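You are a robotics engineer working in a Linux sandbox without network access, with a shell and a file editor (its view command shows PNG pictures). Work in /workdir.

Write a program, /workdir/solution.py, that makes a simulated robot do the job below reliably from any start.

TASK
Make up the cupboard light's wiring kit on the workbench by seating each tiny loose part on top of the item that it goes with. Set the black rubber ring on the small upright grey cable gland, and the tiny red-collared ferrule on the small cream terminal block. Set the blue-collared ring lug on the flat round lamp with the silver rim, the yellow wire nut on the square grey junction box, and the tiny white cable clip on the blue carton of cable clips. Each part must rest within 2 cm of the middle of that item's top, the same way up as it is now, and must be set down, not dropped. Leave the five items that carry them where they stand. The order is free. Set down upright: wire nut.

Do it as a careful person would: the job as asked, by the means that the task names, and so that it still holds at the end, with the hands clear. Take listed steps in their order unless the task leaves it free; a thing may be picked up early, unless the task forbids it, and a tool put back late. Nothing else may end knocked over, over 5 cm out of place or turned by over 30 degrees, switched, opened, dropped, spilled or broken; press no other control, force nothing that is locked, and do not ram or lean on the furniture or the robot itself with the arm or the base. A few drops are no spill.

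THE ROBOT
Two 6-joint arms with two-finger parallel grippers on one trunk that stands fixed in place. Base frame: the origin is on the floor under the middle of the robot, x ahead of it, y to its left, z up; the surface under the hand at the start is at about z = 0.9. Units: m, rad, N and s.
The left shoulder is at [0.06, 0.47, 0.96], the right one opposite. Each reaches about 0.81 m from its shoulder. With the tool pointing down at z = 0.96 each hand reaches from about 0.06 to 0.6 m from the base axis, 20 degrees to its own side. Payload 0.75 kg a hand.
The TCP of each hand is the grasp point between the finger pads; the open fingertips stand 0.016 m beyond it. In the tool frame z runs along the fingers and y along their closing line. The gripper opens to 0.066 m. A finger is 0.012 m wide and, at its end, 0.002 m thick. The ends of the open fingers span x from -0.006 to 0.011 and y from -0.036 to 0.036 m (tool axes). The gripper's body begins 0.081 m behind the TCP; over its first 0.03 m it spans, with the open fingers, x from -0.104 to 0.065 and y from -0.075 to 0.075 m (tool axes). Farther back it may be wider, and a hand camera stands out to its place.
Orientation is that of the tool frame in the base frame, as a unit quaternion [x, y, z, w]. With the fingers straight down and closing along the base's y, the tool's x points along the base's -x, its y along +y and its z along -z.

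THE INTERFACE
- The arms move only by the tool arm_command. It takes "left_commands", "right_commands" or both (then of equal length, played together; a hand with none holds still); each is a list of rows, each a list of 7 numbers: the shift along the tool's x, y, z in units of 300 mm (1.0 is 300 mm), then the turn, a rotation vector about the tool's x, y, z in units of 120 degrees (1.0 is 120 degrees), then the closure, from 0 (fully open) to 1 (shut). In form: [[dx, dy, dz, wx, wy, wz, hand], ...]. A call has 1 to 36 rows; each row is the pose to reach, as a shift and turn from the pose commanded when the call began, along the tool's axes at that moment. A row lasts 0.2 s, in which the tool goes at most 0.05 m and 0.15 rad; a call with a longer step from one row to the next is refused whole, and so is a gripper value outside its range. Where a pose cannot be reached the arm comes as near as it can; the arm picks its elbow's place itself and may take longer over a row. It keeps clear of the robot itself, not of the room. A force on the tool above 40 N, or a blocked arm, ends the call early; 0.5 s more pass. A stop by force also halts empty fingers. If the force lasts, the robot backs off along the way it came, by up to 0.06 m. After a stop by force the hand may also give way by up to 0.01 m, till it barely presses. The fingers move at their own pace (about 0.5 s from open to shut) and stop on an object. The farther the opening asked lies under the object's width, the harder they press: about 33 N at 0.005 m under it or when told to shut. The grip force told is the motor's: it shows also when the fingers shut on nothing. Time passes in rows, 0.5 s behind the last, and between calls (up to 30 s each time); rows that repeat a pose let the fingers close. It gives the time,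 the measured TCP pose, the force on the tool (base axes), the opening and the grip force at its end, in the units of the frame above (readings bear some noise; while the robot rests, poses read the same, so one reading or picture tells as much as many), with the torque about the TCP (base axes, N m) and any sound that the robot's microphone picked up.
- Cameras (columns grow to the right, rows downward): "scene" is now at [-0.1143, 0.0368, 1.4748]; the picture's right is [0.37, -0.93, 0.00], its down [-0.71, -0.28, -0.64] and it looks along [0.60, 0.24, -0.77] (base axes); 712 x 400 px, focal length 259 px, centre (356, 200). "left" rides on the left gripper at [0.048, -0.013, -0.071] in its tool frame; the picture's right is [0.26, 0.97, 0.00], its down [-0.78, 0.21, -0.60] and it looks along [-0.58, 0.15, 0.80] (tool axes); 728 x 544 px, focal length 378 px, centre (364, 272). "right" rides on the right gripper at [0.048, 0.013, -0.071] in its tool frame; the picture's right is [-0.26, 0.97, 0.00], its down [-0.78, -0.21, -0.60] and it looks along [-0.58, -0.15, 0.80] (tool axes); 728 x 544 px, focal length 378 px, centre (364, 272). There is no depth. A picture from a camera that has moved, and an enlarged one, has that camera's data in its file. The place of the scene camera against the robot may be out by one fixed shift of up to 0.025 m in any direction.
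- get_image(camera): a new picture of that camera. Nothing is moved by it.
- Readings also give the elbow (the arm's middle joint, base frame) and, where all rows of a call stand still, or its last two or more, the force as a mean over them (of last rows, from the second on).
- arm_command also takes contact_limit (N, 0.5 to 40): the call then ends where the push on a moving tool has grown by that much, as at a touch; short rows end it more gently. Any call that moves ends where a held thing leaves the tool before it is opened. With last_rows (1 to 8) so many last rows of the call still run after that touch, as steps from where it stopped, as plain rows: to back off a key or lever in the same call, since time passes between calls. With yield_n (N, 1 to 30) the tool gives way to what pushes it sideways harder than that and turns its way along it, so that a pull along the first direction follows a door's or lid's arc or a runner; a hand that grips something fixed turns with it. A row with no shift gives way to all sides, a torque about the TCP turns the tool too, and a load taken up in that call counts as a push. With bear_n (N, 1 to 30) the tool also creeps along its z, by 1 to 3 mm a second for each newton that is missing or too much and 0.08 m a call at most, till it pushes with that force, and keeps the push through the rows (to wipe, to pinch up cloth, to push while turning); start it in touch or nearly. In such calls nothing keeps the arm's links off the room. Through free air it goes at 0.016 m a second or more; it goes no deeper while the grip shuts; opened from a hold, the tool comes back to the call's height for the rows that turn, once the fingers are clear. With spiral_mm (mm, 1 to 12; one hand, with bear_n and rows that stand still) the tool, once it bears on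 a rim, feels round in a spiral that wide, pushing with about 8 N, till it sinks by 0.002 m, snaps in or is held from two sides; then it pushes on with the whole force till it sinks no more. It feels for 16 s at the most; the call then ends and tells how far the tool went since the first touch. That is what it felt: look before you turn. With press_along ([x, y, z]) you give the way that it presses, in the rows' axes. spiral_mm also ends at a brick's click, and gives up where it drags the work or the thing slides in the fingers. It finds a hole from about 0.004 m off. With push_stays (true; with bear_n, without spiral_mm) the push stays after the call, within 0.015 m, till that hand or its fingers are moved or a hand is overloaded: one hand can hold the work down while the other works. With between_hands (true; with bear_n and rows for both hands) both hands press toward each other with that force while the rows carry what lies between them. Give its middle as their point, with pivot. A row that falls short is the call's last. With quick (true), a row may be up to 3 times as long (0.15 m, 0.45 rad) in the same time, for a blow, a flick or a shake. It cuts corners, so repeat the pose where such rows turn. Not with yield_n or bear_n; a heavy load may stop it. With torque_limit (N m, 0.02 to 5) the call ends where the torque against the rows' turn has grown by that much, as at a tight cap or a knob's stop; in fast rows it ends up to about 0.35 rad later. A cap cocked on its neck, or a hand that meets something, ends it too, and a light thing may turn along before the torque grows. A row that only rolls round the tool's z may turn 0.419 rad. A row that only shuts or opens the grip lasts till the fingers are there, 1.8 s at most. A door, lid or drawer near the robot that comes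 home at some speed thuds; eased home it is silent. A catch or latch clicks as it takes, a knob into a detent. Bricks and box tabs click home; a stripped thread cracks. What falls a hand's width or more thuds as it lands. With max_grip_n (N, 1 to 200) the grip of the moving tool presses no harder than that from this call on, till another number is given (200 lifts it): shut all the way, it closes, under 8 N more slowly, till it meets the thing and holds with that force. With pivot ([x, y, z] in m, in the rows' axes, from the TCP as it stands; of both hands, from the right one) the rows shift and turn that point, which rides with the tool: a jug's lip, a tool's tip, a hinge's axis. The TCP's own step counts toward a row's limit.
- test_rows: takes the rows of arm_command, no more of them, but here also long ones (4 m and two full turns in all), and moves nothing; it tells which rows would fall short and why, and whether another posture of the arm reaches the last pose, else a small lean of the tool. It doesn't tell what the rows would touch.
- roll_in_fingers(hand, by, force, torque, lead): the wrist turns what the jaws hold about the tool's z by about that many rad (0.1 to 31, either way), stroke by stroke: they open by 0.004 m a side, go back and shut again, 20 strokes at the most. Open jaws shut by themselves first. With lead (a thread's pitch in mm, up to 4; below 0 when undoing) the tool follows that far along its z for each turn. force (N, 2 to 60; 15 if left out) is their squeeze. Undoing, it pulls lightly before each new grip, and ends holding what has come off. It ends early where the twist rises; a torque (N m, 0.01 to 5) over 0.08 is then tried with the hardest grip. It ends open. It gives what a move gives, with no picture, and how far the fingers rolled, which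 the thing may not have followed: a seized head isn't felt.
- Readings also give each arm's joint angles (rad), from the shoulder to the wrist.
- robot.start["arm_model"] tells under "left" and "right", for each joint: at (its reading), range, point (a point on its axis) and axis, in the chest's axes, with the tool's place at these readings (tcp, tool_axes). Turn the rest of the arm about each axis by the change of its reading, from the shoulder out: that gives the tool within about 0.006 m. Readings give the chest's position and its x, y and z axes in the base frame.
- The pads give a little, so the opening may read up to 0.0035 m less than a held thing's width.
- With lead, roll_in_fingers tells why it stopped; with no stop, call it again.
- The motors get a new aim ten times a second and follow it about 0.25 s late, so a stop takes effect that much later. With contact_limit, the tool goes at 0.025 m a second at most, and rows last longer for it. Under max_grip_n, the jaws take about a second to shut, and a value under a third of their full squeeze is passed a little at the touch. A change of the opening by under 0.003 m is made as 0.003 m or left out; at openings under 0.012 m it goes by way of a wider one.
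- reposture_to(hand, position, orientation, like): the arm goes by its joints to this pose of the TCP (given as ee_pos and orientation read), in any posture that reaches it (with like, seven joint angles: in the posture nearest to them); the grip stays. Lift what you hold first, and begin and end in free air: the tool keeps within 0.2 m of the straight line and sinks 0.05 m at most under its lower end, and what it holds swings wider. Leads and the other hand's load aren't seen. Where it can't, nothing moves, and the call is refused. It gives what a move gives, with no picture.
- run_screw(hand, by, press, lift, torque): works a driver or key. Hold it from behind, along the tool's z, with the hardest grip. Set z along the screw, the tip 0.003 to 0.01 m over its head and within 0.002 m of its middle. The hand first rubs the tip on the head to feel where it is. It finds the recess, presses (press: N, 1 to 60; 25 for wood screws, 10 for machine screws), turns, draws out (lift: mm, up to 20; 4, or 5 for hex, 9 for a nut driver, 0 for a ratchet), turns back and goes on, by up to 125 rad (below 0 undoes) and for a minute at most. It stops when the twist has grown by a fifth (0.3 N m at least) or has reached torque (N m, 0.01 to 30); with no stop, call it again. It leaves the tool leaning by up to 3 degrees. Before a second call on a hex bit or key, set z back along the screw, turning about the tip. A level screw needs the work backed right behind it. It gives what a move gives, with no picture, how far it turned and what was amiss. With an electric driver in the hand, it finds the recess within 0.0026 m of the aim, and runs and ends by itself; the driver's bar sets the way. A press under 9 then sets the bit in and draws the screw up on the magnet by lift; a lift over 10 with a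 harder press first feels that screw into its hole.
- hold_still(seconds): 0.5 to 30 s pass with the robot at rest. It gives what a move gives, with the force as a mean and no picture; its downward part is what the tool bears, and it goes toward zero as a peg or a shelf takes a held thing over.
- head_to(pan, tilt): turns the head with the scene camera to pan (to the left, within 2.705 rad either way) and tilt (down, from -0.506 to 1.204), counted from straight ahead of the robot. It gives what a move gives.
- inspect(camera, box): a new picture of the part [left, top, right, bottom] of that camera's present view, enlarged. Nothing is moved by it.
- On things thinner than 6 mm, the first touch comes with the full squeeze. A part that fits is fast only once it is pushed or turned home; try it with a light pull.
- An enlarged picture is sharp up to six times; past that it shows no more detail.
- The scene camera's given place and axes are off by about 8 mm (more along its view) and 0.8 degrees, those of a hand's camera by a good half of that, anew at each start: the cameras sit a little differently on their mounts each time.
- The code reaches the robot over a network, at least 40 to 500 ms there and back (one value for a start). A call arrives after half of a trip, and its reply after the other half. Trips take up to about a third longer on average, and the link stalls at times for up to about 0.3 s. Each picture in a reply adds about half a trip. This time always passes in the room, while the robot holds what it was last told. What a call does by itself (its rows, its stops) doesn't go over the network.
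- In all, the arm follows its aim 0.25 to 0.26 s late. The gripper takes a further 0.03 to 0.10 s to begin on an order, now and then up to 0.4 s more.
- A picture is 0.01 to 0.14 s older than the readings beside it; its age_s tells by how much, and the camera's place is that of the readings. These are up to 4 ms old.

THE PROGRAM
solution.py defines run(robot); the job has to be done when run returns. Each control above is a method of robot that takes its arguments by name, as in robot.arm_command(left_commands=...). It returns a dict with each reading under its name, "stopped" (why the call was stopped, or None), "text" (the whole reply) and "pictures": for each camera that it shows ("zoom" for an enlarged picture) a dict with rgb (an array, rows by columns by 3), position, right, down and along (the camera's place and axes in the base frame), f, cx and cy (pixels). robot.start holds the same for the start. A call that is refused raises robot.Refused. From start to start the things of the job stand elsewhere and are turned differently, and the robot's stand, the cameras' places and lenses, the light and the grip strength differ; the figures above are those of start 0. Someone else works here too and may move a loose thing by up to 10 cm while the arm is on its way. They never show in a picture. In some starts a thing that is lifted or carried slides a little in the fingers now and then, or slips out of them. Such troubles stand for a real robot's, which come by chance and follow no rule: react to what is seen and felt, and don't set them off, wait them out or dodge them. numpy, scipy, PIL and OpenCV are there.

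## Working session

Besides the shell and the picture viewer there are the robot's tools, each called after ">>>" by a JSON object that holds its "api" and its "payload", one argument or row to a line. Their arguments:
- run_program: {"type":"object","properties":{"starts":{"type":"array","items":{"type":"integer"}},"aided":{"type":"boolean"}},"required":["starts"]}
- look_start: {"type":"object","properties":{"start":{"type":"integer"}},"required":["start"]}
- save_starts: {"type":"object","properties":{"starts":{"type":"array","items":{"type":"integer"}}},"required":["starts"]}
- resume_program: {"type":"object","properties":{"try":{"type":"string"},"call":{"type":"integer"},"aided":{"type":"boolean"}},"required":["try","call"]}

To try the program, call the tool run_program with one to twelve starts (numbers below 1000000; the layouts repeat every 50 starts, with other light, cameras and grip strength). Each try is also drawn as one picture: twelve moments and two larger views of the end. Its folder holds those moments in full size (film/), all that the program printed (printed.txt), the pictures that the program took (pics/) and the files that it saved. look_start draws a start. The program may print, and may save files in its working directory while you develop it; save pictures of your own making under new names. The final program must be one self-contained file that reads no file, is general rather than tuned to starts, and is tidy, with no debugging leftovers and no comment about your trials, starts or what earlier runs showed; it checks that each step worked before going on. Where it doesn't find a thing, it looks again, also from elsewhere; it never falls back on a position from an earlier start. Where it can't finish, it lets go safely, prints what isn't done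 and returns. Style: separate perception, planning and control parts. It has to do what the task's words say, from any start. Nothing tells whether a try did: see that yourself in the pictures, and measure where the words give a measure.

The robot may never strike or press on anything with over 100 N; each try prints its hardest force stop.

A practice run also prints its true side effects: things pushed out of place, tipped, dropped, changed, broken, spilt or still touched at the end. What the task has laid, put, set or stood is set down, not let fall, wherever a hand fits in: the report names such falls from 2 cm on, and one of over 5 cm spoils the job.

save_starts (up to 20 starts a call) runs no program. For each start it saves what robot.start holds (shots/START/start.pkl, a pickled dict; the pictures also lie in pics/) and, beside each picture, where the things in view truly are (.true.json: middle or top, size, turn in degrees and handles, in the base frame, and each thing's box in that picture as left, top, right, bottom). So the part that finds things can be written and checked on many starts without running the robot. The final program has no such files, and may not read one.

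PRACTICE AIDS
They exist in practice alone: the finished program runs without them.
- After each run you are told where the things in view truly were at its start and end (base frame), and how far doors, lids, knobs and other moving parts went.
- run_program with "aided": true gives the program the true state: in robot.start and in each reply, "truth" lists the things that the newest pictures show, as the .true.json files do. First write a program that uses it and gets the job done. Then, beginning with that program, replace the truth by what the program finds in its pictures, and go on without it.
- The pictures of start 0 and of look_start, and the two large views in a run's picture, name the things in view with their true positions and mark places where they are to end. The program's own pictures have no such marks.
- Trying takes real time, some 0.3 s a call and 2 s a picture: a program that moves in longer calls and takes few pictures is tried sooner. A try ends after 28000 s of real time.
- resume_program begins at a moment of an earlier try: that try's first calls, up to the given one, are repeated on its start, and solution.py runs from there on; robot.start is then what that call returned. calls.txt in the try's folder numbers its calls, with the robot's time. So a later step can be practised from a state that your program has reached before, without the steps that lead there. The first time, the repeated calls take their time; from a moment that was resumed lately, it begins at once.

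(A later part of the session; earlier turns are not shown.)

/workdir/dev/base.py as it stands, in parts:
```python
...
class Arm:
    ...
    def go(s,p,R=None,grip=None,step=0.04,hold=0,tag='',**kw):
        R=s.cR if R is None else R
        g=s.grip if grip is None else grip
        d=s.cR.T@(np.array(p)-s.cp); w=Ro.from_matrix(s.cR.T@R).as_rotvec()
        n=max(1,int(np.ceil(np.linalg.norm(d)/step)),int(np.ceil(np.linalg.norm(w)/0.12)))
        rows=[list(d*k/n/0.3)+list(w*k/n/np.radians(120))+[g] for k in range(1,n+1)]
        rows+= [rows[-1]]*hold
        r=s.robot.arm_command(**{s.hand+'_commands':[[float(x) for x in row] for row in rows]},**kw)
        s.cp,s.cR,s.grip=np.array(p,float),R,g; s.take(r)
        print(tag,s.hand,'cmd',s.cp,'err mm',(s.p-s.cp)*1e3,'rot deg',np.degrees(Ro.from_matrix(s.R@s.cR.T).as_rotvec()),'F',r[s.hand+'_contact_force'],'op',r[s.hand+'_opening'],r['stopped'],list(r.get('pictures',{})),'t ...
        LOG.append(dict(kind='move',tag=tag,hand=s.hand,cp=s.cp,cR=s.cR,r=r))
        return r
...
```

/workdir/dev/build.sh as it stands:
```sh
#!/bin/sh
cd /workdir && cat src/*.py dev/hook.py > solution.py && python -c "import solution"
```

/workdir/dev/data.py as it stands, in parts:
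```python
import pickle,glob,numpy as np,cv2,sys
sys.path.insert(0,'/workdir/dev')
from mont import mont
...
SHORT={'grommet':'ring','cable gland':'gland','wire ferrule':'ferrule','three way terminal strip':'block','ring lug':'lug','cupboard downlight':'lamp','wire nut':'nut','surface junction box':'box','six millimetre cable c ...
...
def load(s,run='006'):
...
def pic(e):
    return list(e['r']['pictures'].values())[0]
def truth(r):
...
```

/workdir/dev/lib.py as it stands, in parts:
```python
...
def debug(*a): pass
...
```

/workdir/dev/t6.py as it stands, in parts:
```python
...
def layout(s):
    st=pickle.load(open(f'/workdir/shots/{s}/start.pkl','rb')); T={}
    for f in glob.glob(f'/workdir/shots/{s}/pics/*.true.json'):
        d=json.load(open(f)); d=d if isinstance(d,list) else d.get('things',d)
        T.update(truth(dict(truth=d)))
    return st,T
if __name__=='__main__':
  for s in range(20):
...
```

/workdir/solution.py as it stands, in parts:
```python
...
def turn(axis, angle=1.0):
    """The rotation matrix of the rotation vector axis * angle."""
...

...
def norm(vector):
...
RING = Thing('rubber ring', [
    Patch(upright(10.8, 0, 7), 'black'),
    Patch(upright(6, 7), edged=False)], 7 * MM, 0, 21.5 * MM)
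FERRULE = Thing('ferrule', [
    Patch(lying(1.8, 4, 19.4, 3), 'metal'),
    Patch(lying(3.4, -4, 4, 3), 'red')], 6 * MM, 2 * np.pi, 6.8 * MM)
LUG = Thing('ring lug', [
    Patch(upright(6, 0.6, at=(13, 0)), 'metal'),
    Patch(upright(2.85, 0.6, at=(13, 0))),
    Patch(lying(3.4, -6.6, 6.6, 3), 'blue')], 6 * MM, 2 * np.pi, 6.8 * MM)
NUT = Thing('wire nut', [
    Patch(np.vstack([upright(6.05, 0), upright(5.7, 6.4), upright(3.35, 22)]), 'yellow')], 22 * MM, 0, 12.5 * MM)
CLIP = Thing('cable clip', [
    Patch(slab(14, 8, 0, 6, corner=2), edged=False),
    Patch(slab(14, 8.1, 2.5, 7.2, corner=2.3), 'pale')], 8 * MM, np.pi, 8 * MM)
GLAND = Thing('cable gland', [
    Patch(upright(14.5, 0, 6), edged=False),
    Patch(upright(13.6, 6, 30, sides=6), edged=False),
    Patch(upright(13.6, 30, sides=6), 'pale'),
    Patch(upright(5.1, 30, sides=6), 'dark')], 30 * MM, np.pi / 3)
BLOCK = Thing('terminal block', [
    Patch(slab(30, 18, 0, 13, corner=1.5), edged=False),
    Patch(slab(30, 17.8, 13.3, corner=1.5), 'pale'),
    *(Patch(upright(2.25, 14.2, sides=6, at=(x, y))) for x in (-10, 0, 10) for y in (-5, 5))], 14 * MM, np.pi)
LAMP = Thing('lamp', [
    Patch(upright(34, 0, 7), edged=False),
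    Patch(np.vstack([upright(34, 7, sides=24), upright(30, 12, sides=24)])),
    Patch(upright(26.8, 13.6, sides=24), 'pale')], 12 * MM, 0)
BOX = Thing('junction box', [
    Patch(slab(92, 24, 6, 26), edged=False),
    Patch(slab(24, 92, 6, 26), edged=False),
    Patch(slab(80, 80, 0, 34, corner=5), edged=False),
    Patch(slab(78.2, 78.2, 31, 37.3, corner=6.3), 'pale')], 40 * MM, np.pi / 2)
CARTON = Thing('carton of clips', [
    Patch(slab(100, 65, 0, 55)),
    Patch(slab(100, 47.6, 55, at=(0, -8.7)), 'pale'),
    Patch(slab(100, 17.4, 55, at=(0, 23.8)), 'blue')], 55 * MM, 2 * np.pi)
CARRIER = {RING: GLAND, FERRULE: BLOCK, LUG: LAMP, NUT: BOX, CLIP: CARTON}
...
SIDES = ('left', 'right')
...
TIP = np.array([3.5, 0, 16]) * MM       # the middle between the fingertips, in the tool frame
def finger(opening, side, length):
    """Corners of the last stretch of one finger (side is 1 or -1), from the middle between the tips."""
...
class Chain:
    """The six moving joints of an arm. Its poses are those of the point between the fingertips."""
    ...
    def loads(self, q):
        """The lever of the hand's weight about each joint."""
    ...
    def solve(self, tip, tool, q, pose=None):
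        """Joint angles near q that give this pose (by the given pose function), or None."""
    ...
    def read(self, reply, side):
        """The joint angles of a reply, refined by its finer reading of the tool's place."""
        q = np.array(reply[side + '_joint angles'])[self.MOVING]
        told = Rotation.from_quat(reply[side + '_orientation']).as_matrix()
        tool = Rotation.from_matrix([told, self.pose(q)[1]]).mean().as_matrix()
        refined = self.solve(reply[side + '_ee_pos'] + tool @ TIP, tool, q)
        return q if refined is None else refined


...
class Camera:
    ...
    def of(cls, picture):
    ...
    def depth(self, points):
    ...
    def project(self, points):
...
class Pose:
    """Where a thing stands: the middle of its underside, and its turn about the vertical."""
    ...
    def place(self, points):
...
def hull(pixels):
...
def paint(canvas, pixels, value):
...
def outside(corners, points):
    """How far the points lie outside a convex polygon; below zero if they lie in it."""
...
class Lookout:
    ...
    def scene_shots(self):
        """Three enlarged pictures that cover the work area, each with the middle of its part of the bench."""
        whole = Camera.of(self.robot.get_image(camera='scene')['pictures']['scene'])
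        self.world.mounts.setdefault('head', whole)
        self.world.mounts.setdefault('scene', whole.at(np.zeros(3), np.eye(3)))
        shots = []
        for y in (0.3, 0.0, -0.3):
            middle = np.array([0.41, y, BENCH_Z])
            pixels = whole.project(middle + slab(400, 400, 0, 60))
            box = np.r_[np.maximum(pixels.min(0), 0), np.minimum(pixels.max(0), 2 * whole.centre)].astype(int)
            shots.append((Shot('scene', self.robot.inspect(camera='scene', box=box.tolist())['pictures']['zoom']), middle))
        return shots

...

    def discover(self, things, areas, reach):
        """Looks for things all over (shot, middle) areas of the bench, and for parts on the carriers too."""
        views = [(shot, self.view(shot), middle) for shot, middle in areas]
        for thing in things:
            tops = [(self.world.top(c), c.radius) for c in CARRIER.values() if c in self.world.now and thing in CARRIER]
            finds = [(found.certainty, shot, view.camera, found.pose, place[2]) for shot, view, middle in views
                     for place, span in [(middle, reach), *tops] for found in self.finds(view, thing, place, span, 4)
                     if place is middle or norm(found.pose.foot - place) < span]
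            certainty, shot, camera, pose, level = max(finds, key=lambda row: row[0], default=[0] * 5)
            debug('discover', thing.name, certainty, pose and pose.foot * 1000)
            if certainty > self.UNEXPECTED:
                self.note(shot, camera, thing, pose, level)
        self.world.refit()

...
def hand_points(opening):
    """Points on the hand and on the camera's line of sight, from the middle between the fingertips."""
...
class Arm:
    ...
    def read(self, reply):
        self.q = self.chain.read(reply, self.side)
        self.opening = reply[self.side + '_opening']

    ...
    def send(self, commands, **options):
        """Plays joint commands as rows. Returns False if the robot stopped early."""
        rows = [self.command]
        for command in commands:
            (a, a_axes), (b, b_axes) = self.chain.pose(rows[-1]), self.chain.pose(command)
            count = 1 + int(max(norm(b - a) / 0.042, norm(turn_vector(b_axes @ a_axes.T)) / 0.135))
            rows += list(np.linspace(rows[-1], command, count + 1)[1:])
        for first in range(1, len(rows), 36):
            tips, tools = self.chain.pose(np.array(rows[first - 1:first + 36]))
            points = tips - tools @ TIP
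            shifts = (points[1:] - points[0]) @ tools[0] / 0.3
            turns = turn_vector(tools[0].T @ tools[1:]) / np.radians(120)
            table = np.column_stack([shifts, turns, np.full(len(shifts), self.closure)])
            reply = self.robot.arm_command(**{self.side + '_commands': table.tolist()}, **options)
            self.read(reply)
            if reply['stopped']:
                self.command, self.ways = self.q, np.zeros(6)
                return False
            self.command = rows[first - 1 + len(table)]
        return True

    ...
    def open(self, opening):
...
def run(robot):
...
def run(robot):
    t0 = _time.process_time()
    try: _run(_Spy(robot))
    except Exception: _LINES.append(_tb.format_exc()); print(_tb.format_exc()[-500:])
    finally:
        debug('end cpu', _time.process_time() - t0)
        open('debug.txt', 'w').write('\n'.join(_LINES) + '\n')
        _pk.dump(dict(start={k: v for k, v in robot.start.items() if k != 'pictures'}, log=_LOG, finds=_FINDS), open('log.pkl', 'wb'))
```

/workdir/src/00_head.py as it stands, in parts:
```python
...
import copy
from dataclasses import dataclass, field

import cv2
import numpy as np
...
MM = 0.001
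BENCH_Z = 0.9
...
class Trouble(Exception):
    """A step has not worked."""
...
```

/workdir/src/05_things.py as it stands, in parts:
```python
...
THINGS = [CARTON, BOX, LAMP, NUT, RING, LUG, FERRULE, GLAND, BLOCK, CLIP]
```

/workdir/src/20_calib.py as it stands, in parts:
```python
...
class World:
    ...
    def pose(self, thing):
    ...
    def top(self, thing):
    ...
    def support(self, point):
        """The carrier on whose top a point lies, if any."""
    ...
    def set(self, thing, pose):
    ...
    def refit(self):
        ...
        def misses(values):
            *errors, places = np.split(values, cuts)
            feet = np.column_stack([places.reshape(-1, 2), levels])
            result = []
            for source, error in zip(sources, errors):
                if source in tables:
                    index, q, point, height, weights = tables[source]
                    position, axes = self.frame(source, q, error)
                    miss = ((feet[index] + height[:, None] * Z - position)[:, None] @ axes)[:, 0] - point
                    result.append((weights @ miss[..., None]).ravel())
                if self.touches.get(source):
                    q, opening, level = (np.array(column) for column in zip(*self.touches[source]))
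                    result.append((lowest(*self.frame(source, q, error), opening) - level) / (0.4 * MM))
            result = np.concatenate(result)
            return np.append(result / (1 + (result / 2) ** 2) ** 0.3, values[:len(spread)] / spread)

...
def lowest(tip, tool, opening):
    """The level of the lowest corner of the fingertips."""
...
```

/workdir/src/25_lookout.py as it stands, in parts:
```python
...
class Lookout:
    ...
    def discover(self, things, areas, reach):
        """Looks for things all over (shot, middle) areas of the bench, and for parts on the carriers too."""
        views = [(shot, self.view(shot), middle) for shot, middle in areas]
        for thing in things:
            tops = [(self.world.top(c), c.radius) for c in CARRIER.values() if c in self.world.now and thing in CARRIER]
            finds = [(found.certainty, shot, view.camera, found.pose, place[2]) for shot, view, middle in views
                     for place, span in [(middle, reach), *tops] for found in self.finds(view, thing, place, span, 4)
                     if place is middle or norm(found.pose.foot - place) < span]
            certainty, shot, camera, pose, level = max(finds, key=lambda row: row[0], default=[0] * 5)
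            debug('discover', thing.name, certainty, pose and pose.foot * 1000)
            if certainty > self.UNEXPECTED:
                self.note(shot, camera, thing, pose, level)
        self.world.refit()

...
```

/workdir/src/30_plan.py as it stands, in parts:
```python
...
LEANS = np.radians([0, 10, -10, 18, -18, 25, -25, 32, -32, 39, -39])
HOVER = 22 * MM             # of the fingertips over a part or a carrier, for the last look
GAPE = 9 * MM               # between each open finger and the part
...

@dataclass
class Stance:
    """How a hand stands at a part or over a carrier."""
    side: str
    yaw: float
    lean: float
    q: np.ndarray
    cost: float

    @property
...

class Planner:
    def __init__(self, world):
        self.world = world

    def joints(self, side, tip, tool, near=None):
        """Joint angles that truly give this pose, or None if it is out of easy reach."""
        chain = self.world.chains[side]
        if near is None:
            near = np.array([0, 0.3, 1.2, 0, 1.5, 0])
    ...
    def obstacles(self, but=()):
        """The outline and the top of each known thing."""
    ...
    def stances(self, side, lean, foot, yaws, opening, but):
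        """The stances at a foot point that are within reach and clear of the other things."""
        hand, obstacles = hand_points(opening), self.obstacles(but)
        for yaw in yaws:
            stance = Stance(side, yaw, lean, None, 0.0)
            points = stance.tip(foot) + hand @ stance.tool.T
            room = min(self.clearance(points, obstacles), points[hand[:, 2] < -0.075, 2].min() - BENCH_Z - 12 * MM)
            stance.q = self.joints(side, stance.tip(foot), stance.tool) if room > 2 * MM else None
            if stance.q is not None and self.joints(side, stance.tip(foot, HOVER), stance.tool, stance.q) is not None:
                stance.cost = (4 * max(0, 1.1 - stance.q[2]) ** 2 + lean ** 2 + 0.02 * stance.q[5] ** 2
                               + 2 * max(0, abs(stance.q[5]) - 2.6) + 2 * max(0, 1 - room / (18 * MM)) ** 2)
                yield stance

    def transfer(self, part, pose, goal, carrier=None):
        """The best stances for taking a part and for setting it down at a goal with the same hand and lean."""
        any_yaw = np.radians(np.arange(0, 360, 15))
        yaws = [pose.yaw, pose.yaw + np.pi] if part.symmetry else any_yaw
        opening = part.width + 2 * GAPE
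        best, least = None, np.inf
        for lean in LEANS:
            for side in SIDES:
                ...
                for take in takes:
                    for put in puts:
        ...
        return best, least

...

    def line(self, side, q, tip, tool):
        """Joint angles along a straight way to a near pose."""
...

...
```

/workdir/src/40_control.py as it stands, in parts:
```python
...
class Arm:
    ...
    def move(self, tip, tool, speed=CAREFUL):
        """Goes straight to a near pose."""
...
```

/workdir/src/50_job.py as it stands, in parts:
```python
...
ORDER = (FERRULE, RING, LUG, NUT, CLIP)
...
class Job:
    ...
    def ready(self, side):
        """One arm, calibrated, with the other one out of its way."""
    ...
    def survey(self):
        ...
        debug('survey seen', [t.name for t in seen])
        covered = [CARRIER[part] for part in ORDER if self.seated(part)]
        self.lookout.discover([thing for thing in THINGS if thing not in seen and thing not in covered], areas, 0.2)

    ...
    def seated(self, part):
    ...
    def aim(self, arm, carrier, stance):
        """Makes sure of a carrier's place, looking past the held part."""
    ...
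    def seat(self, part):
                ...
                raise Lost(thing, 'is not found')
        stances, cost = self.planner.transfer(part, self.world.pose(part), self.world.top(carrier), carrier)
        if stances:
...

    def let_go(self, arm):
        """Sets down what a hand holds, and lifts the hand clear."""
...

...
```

```bash
cd /workdir; python - <<'E'
def sub(f,a,b,n=1):
    s=open(f).read(); assert s.count(a)>=1,(f,a); open(f,'w').write(s.replace(a,b) if n==0 else s.replace(a,b,n))
sub('src/20_calib.py',"""            result = []
""","""            result = [np.empty(0)]
""")
E
cat > dev/mock.py <<'E'
"""A crude stand-in for the robot, to test the program's logic offline: mock.py layout [events]"""
import sys,glob,pickle,os,numpy as np,cv2
sys.path.insert(0,'/workdir'); sys.path.insert(0,'/workdir/dev')
import solution as S
from solution import *
from data import truth,SHORT
import json
TH=dict(ring=RING,ferrule=FERRULE,lug=LUG,nut=NUT,clip=CLIP,gland=GLAND,block=BLOCK,lamp=LAMP,box=BOX,carton=CARTON)
LONG={v:k for k,v in SHORT.items()}
COL={'pale':(200,198,190),'metal':(170,170,170),'blue':(40,70,150),'red':(170,35,30),'yellow':(215,170,20),'dark':(50,50,50),'black':(22,22,22),None:(130,125,115)}
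def layout(s):
    st=pickle.load(open(f'/workdir/shots/{s}/start.pkl','rb')); T={}
    for f in glob.glob(f'/workdir/shots/{s}/pics/*.true.json'):
        d=json.load(open(f)); d=d if isinstance(d,list) else d.get('things',d); T.update(truth(dict(truth=d)))
    return st,T
class Mock:
    class Refused(Exception): pass
    def __init__(m,s,events=()):
        m.start,T=layout(s); m.events=list(events); m.t=0; m.n=0
        m.P={n:[TH[n],Pose(np.array([*t['centre'][:2],0.9]),np.radians(t['yaw']))] for n,t in T.items()}
        for n,xy in dict(lug=(0.33,-0.1),ferrule=(0.3,0.0),nut=(0.32,-0.28),clip=(0.3,0.3),ring=(0.3,0.15),box=(0.47,-0.3),lamp=(0.47,-0.15)).items():
            m.P.setdefault(n,[TH[n],Pose(np.array([*xy,0.9]),1.0)])
        m.ch={h:Chain(m.start,h) for h in SIDES}; m.q={h:m.ch[h].read(m.start,h) for h in SIDES}; m.c=dict(m.q); m.o=dict.fromkeys(SIDES,0.066); m.held=dict.fromkeys(SIDES)
        L=pickle.load(open('/workdir/runs/007_start1/log.pkl','rb'))['log']
        m.scene=[e for e in L if e['name']=='get_image'][0]['r']['pictures']['scene']
    def reply(m,stopped=None):
        r=dict(t=m.t,stopped=stopped,pictures={},text='')
        for h in SIDES:
            tip,tool=m.ch[h].pose(m.q[h]); r[h+'_ee_pos']=tip-tool@TIP; r[h+'_orientation']=Rotation.from_matrix(tool).as_quat(); r[h+'_opening']=m.o[h]
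            r[h+'_joint angles']=list(np.insert(m.q[h],2,0)); r[h+'_contact_force']=[0,0,0]
        r['truth']=[dict(name=LONG[n],centre=list((p.foot+t.height/2*Z).round(3)),yaw=round(np.degrees(p.yaw)),tilt=0) for n,(t,p) in m.P.items()]
        return r
    def floor(m,xy):
        return max([0.9]+[p.foot[2]+t.height for t,p in m.P.values() if t in CARRIER.values() and outside(hull(p.place(t.points)[:,:2]),xy[None])[0]<0])
    def go(m,h,c):
        ch=m.ch[h]; m.c[h]=c; q=m.q[h]; reach=ch.loads(q)[1]
        sag=np.array([0,-1-46*reach,-6,0,0,0])/1000; fr=np.array([3.8,5.6+31*reach,9.5,2,5.3,5.3])/1000
        q=np.clip(q,c-sag-fr,c-sag+fr); tip,tool=ch.pose(q); gap=lowest(tip,tool,m.o[h])-m.floor(tip[:2])
        if gap<-0.012: print('   MOCK: COLLISION',tip)
        if gap<0: q=ch.solve(tip-gap*Z,tool,q)
        m.q[h]=q; tip,tool=ch.pose(q); m.t+=0.2
        for n,(t,p) in m.P.items():
            pts=tip+hand_points(m.o[h])[:-5]@tool.T
            if not (m.held[h] and m.held[h][0]==n) and np.maximum(outside(hull(p.place(t.points)[:,:2]),pts[:,:2]),pts[:,2]-p.foot[2]-t.height).min()<-0.002 and m.o[h]>0.015: print('   MOCK: hits',n)
        for ev in list(m.events):
            k,n,*a=ev.split(':'); p=m.P[n][1]
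            if k=='move' and norm(tip-p.foot)<0.13 and (n in('ring','ferrule','lug','nut','clip') or m.held[h]): p.foot=p.foot+[float(a[0]),float(a[1]),0]; m.events.remove(ev)
            if k=='slip' and m.held[h] and m.held[h][0]==n and norm(tip-m.held[h][3])>float(a[0]):
                m.events.remove(ev); m.held[h]=None; p.foot=np.append(p.foot[:2],m.floor(p.foot[:2])); m.o[h]=0; m.c[h]=q
                if len(a)>1: m.P[n][0]=getattr(S,a[1])
                return 'slip'
        if m.held[h]:
            n,off,dy,_=m.held[h]; m.P[n][1]=Pose(tip+tool@off,np.arctan2(-tool[0,1],tool[1,1])+dy)
    def arm_command(m,**kw):
        h='left' if 'left_commands' in kw else 'right'; ch=m.ch[h]; tip,tool=ch.pose(m.c[h]); p0=tip-tool@TIP; rows=np.array(kw[h+'_commands']); assert len(rows)<=36
        d=np.diff(np.vstack([np.zeros(7),rows]),axis=0); assert norm(d[:,:3]).max()*0.3<=0.05
        for r in rows:
            R=tool@turn(r[3:6]*np.radians(120)); c=ch.solve(p0+tool@r[:3]*0.3+R@TIP,R,m.c[h])
            stop=m.go(h,c)
            if stop: return m.reply(stop)
            want=(1-r[6])*0.066; t,T=ch.pose(m.q[h])
            if m.held[h] and want>m.o[h]:
                n=m.held[h][0]; p=m.P[n][1]; p.foot=np.append(p.foot[:2],m.floor(p.foot[:2])); m.held[h]=None
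                if m.P[n][0] is not TH[n]: m.P[n][0]=TH[n]
            if not m.held[h]:
                for n,(th,p) in m.P.items():
                    off=(p.foot-t)@T
                    if th.width and want<th.width<m.o[h] and abs(off[0])<0.008 and abs(off[1])<m.o[h]/2 and abs(off[2])<0.006:
                        off[1]=0; m.held[h]=(n,off,p.yaw-np.arctan2(-T[0,1],T[1,1]),t); want=th.width-0.0005
                m.o[h]=want
        m.t+=0.5; return m.reply()
    def reposture_to(m,hand,position,orientation,like):
        R=Rotation.from_quat(orientation).as_matrix(); m.go(hand,m.ch[hand].solve(position+R@TIP,R,m.q[hand])); return m.reply()
    def head_to(m,**k): return m.reply()
    def hold_still(m,**k): return m.reply()
    def render(m,pic,size,h=None):
        cam=Camera.of(pic); im=np.empty((size[1],size[0],3),np.uint8); im[:]=(200,160,105)
        for t,p in sorted(m.P.values(),key=lambda a:(a[1].foot[2]>0.905,-norm(a[1].foot-cam.position))):
            for i,pa in enumerate(t.patches):
                P=p.place(pa.points)
                if cam.depth(P).min()>0.02: paint(im,cam.project(P),(200,160,105) if pa.colour is None and t in(RING,LUG) else (120,120,120) if t is CLIP and p.foot[2]>0.95 else COL[pa.colour])
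        if h:
            tip,tool=m.ch[h].pose(m.q[h])
            for s in(1,-1): paint(im,cam.project(tip+finger(m.o[h],s,0.07)@tool.T),(25,25,25))
        return dict(pic,rgb=cv2.GaussianBlur(im,(0,0),0.6))
    def get_image(m,camera):
        if camera=='scene': p=m.render(m.scene,(712,400))
        else:
            tip,T=m.ch[camera].pose(m.q[camera]); k=1 if camera=='left' else -1
            p=m.render(dict(position=tip+T@(np.array([0.048,-0.013*k,-0.071])-TIP),right=T@[0.26*k,0.97,0],down=T@[-0.78,0.21*k,-0.6],along=T@[-0.58,0.15*k,0.8],f=378,cx=364,cy=272),(728,544),camera)
        return dict(m.reply(),pictures={camera:p})
    def inspect(m,camera,box):
        k=min(6,900/(box[2]-box[0])); s=m.scene
        p=m.render(dict(s,f=s['f']*k,cx=(s['cx']-box[0])*k,cy=(s['cy']-box[1])*k),(int((box[2]-box[0])*k),int((box[3]-box[1])*k)))
        return dict(m.reply(),pictures={'zoom':p})
if __name__=='__main__':
    os.makedirs('/tmp/mock%d'%os.getpid(),exist_ok=True); os.chdir('/tmp/mock%d'%os.getpid())
    m=Mock(int(sys.argv[1]),[a for a in sys.argv[2:] if ':' in a]); S.run(m)
    print(''.join(l for l in open('debug.txt') if '-v' in sys.argv or not any(k in l for k in('truth','touch','miss','eased','gripped','discover','mount'))))
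    print({n:((m.P[n][1].foot-m.P[c][1].foot-TH[c].height*Z)*1000).round().tolist() for n,c in dict(ring='gland',ferrule='block',lug='lamp',nut='box',clip='carton').items()})
E
dev/build.sh; export OMP_NUM_THREADS=1 OPENBLAS_NUM_THREADS=1; python dev/mock.py 10 move:clip:-0.06:0.02 slip:ring:0.05 2>&1 | tail -40
```

```text
rubber ring: the rubber ring is not in the fingers
cable clip: the cable clip is out of reach
cable clip: the cable clip is out of reach
cable clip: the cable clip is out of reach
cable clip: the cable clip is out of reach
cable clip: the cable clip is out of reach
Not done: the cable clip is not on the carton of clips.
[11 15s] survey seen []
[11 15s] RELAY ferrule 1.96 [425.  25. 900.] [('right', 25, array([1.63, 1.28])), ('right', 25, array([1.09, 0.21]))]
[43 60s] PART ferrule 1.76 [('left', 32, array([ 0.6 , -1.65])), ('left', 32, array([ 1.03, -0.6 ]))]
[81 131s] PART rubber ring 0.65 [('left', 25, array([1.53, 0.91])), ('left', 25, array([ 0.87, -0.04]))]
[95 147s] STOP slip
[95 147s] TROUBLE rubber ring the rubber ring is not in the fingers
[104 156s] survey seen ['cable gland', 'carton of clips', 'ring lug', 'lamp', 'wire nut', 'junction box', 'ferrule']
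[104 156s] PART rubber ring 0.59 [('left', 25, array([1.49, 0.19])), ('left', 25, array([ 0.88, -0.04]))]
[129 188s] PART ring lug 0.21 [('right', -10, array([ 1.47, -1.49])), ('right', -10, array([ 1.04, -1.51]))]
[156 227s] PART NOT SEEN after put
[156 227s] PART wire nut 0.11 [('right', 10, array([ 2.01, -1.15])), ('right', 10, array([ 1.76, -0.66]))]
[181 255s] PART cable clip 0.07 [('left', 0, array([1.7 , 1.44])), ('left', 0, array([1.27, 0.66]))]
[208 291s] PART NOT SEEN after put
[214 297s] survey seen ['carton of clips', 'junction box', 'rubber ring', 'ferrule', 'lamp', 'wire nut']
[214 297s] TROUBLE cable clip the cable clip is out of reach
[220 297s] survey seen ['cable clip', 'carton of clips', 'junction box', 'rubber ring', 'ferrule', 'lamp', 'wire nut']
[220 297s] TROUBLE cable clip the cable clip is out of reach
[226 297s] survey seen ['cable clip', 'carton of clips', 'junction box', 'rubber ring', 'ferrule', 'lamp', 'wire nut']
[226 297s] TROUBLE cable clip the cable clip is out of reach
[232 297s] survey seen ['cable clip', 'carton of clips', 'junction box', 'rubber ring', 'ferrule', 'lamp', 'wire nut']
[232 297s] TROUBLE cable clip the cable clip is out of reach
[238 297s] survey seen ['cable clip', 'carton of clips', 'lamp', 'wire nut', 'junction box', 'rubber ring', 'ferrule', 'terminal block']
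[238 297s] TROUBLE cable clip the cable clip is out of reach
[244 297s] survey seen ['cable clip', 'carton of clips', 'junction box', 'rubber ring', 'ferrule', 'lamp', 'wire nut']
[244 297s] end cpu 56.09

{'ring': [-0.0, -0.0, 0.0], 'ferrule': [-1.0, 1.0, 0.0], 'lug': [-0.0, 0.0, 0.0], 'nut': [-0.0, 0.0, 0.0], 'clip': [-0.0, 0.0, 0.0]}
```

```bash
cd /workdir; python - <<'E'
def sub(f,a,b,n=1):
    s=open(f).read(); assert s.count(a)>=1,(f,a); open(f,'w').write(s.replace(a,b) if n==0 else s.replace(a,b,n))
f='src/30_plan.py'
s=open(f).read()
i=s.index("    def transfer(self"); j=s.index("    def line(self")
s=s[:i]+'''    def transfer(self, part, foot, take_yaws, goal, put_yaws):
        """The best way to take a part at a foot point and to set it down at a goal with the same hand and lean."""
        opening, (under, carrier) = part.width + 2 * GAPE, map(self.world.support, (foot, goal))
        best = Transfer(None, None, goal, np.inf)
        for lean in LEANS:
            for side in SIDES:
                takes = self.stances(side, lean, foot, take_yaws, opening, [part, under]) if 2 * lean ** 2 < best.cost else []
                puts = self.stances(side, lean, goal, put_yaws, opening, [part, carrier]) if takes else []
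                for take, put in product(takes, puts):
                    cost = take.cost + put.cost + 0.03 * abs(take.q[5] - put.q[5])
                    if carrier is BLOCK:
                        cost += 0.3 * np.sin(put.yaw - self.world.pose(BLOCK).yaw) ** 2
                    if cost < best.cost:
                        best = Transfer(take, put, goal, cost)
        return best

    def free_spots(self, near, part):
        """Points of the bench amid the known things that keep well clear of them, the nearest to a point first."""
        feet = np.array([spot.pose.foot for spot in self.world.spots])
        spots = np.array(list(product(*(np.arange(feet[:, i].min() + 10 * MM, feet[:, i].max(), 25 * MM) for i in (0, 1)),
                                      [BENCH_Z])))
        for shape, _ in self.obstacles([part]):
            spots = spots[outside(shape, spots[:, :2]) > 35 * MM]
        return sorted(spots, key=lambda spot: norm(spot - near))

    def next_move(self, part):
        """The transfer of a part to its carrier or, if that is awkward, to a free spot from which it is easy."""
        pose, goal = self.world.pose(part), self.world.top(CARRIER[part])
        across = lambda yaw: [yaw, yaw + np.pi] if part.symmetry else ANY_YAW
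        best = self.transfer(part, pose.foot, across(pose.yaw), goal, ANY_YAW)
        if best.cost > RELAY_COST:
            for spot in self.free_spots(np.array([0.3, 0.0, BENCH_Z]), part)[:8]:
                second = self.transfer(part, spot, ANY_YAW, goal, ANY_YAW)
                if second.cost < RELAY_COST:
                    first = self.transfer(part, pose.foot, across(pose.yaw), spot, across(second.take.yaw))
                    first.cost += second.cost + RELAY_COST / 2
                    best = min(best, first, key=lambda transfer: transfer.cost)
        if best.take is None:
            raise Trouble(f'the {part.name} is out of reach')
        return best

'''+s[j:]
s=s.replace('''        hand, obstacles = hand_points(opening), self.obstacles(but)
        for yaw in yaws:''','''        hand, obstacles, stances = hand_points(opening), self.obstacles(but), []
        for yaw in yaws:''').replace('''                yield stance
''','''                stances.append(stance)
        return stances
''').replace('''class Planner:''','''@dataclass
class Transfer:
    take: Stance
    put: Stance
    goal: np.ndarray
    cost: float


class Planner:''').replace('''HOVER = 22''','''ANY_YAW = np.radians(np.arange(0, 360, 15))
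RELAY_COST = 1.5            # a transfer that costs more is better made in two
HOVER = 22''')
open(f,'w').write(s)
sub('src/00_head.py',"from dataclasses import dataclass, field\n","from dataclasses import dataclass, field\nfrom itertools import product\n")
f='src/50_job.py'
s=open(f).read()
i=s.index("        stances, cost = self.planner.transfer("); j=s.index("    def let_go(self")
s=s[:i]+'''        move = self.planner.next_move(part)
        direct = self.world.support(move.goal) is carrier
        debug('PART' if direct else 'RELAY', part.name, round(move.cost, 2), [(s.side, round(np.degrees(s.lean)), s.q[[2, 5]].round(2)) for s in (move.take, move.put)])
        arm = self.ready(move.take.side)
        self.take(arm, part, move.take)
        if direct:
            self.aim(arm, carrier, move.put)
        self.put(arm, move.put, self.world.top(carrier) if direct else move.goal)

'''+s[j:]
s=s.replace('''        covered = [CARRIER[part] for part in ORDER if self.seated(part)]
        self.lookout.discover([thing for thing in THINGS if thing not in seen and thing not in covered], areas, 0.2)''','''        done = [thing for part in ORDER if self.seated(part) for thing in (part, CARRIER[part])]
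        self.lookout.discover([thing for thing in THINGS if thing not in seen and thing not in done], areas, 0.2)''')
open(f,'w').write(s)
sub('src/25_lookout.py',"""            tops = [(self.world.top(c), c.radius) for c in CARRIER.values() if c in self.world.now and thing in CARRIER]
""","""            bearers = {CARRIER[thing], LAMP, BOX, CARTON} & set(self.world.now) if thing in CARRIER else []
            tops = [(self.world.top(carrier), carrier.radius) for carrier in bearers]
""")
E
dev/build.sh; export OMP_NUM_THREADS=1 OPENBLAS_NUM_THREADS=1; (python dev/mock.py 10 move:clip:-0.06:0.02 slip:ring:0.05 2>&1 | tail -40 > /tmp/a.txt &  python dev/mock.py 12 move:lug:0.0:-0.06 2>&1 | tail -40 > /tmp/b.txt; wait); cat /tmp/a.txt /tmp/b.txt
```

```text
rubber ring: the rubber ring is not in the fingers
[11 15s] survey seen []
[11 15s] RELAY ferrule 1.50 [('right', 0, array([1.33, 0.89])), ('right', 0, array([ 1.14, -1.19]))]
[43 61s] PART ferrule 0.66 [('left', 25, array([ 1.04, -0.02])), ('left', 25, array([ 0.89, -0.17]))]
[80 123s] PART rubber ring 0.64 [('left', 25, array([1.53, 0.92])), ('left', 25, array([ 0.87, -0.03]))]
[94 139s] STOP slip
[94 139s] TROUBLE rubber ring the rubber ring is not in the fingers
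[103 148s] survey seen ['wire nut', 'carton of clips', 'ring lug', 'lamp', 'cable gland', 'junction box', 'ferrule', 'terminal block']
[103 148s] PART rubber ring 0.60 [('left', 25, array([1.49, 0.2 ])), ('left', 25, array([ 0.87, -0.03]))]
[128 179s] PART ring lug 0.21 [('right', -10, array([ 1.47, -1.49])), ('right', -10, array([ 1.05, -1.51]))]
[155 220s] PART NOT SEEN after put
[155 220s] PART wire nut 0.11 [('right', 10, array([ 2.01, -1.15])), ('right', 10, array([ 1.76, -0.66]))]
[180 247s] PART cable clip 0.07 [('left', 0, array([1.7 , 1.43])), ('left', 0, array([1.28, 0.66]))]
[207 283s] PART NOT SEEN after put
[213 289s] survey seen ['wire nut', 'carton of clips', 'junction box', 'rubber ring', 'ferrule', 'terminal block', 'lamp']
[213 289s] end cpu 45.40

{'ring': [-0.0, -0.0, 0.0], 'ferrule': [1.0, -1.0, 0.0], 'lug': [-0.0, -1.0, 0.0], 'nut': [-0.0, 0.0, 0.0], 'clip': [0.0, -0.0, 0.0]}
ring lug: the ring lug is not where it was
[11 14s] survey seen []
[11 14s] RELAY ferrule 1.91 [('right', 32, array([1.01, 0.17])), ('right', 32, array([0.88, 0.97]))]
[43 64s] PART ferrule 0.22 [('left', 10, array([0.97, 1.19])), ('left', 10, array([1.39, 1.05]))]
[79 121s] PART rubber ring 0.06 [('left', 10, array([ 1.25, -0.11])), ('left', 10, array([ 1.11, -0.03]))]
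[104 149s] PART ring lug 0.12 [('right', 10, array([1.25, 1.2 ])), ('right', 10, array([1.08, 0.36]))]
[109 164s] TROUBLE ring lug the ring lug is not where it was
[118 173s] survey seen ['wire nut', 'carton of clips', 'lamp', 'cable clip', 'junction box', 'rubber ring', 'cable gland', 'ferrule', 'terminal block']
[118 173s] PART ring lug 1.87 [('right', 25, array([1.67, 1.43])), ('right', 25, array([1.25, 1.12]))]
[143 204s] PART NOT SEEN after put
[143 204s] PART wire nut 0.01 [('right', 0, array([ 1.81, -0.46])), ('right', 0, array([ 1.42, -0.52]))]
[168 232s] PART cable clip 0.01 [('left', 0, array([ 1.81, -0.03])), ('left', 0, array([1.78, 0.04]))]
[195 268s] PART NOT SEEN after put
[201 273s] survey seen ['wire nut', 'carton of clips', 'lamp', 'junction box', 'rubber ring', 'ferrule', 'terminal block']
[201 273s] end cpu 40.98

{'ring': [-0.0, 0.0, 0.0], 'ferrule': [1.0, 0.0, 0.0], 'lug': [-0.0, -0.0, 0.0], 'nut': [-0.0, -1.0, 0.0], 'clip': [0.0, 0.0, 0.0]}
```

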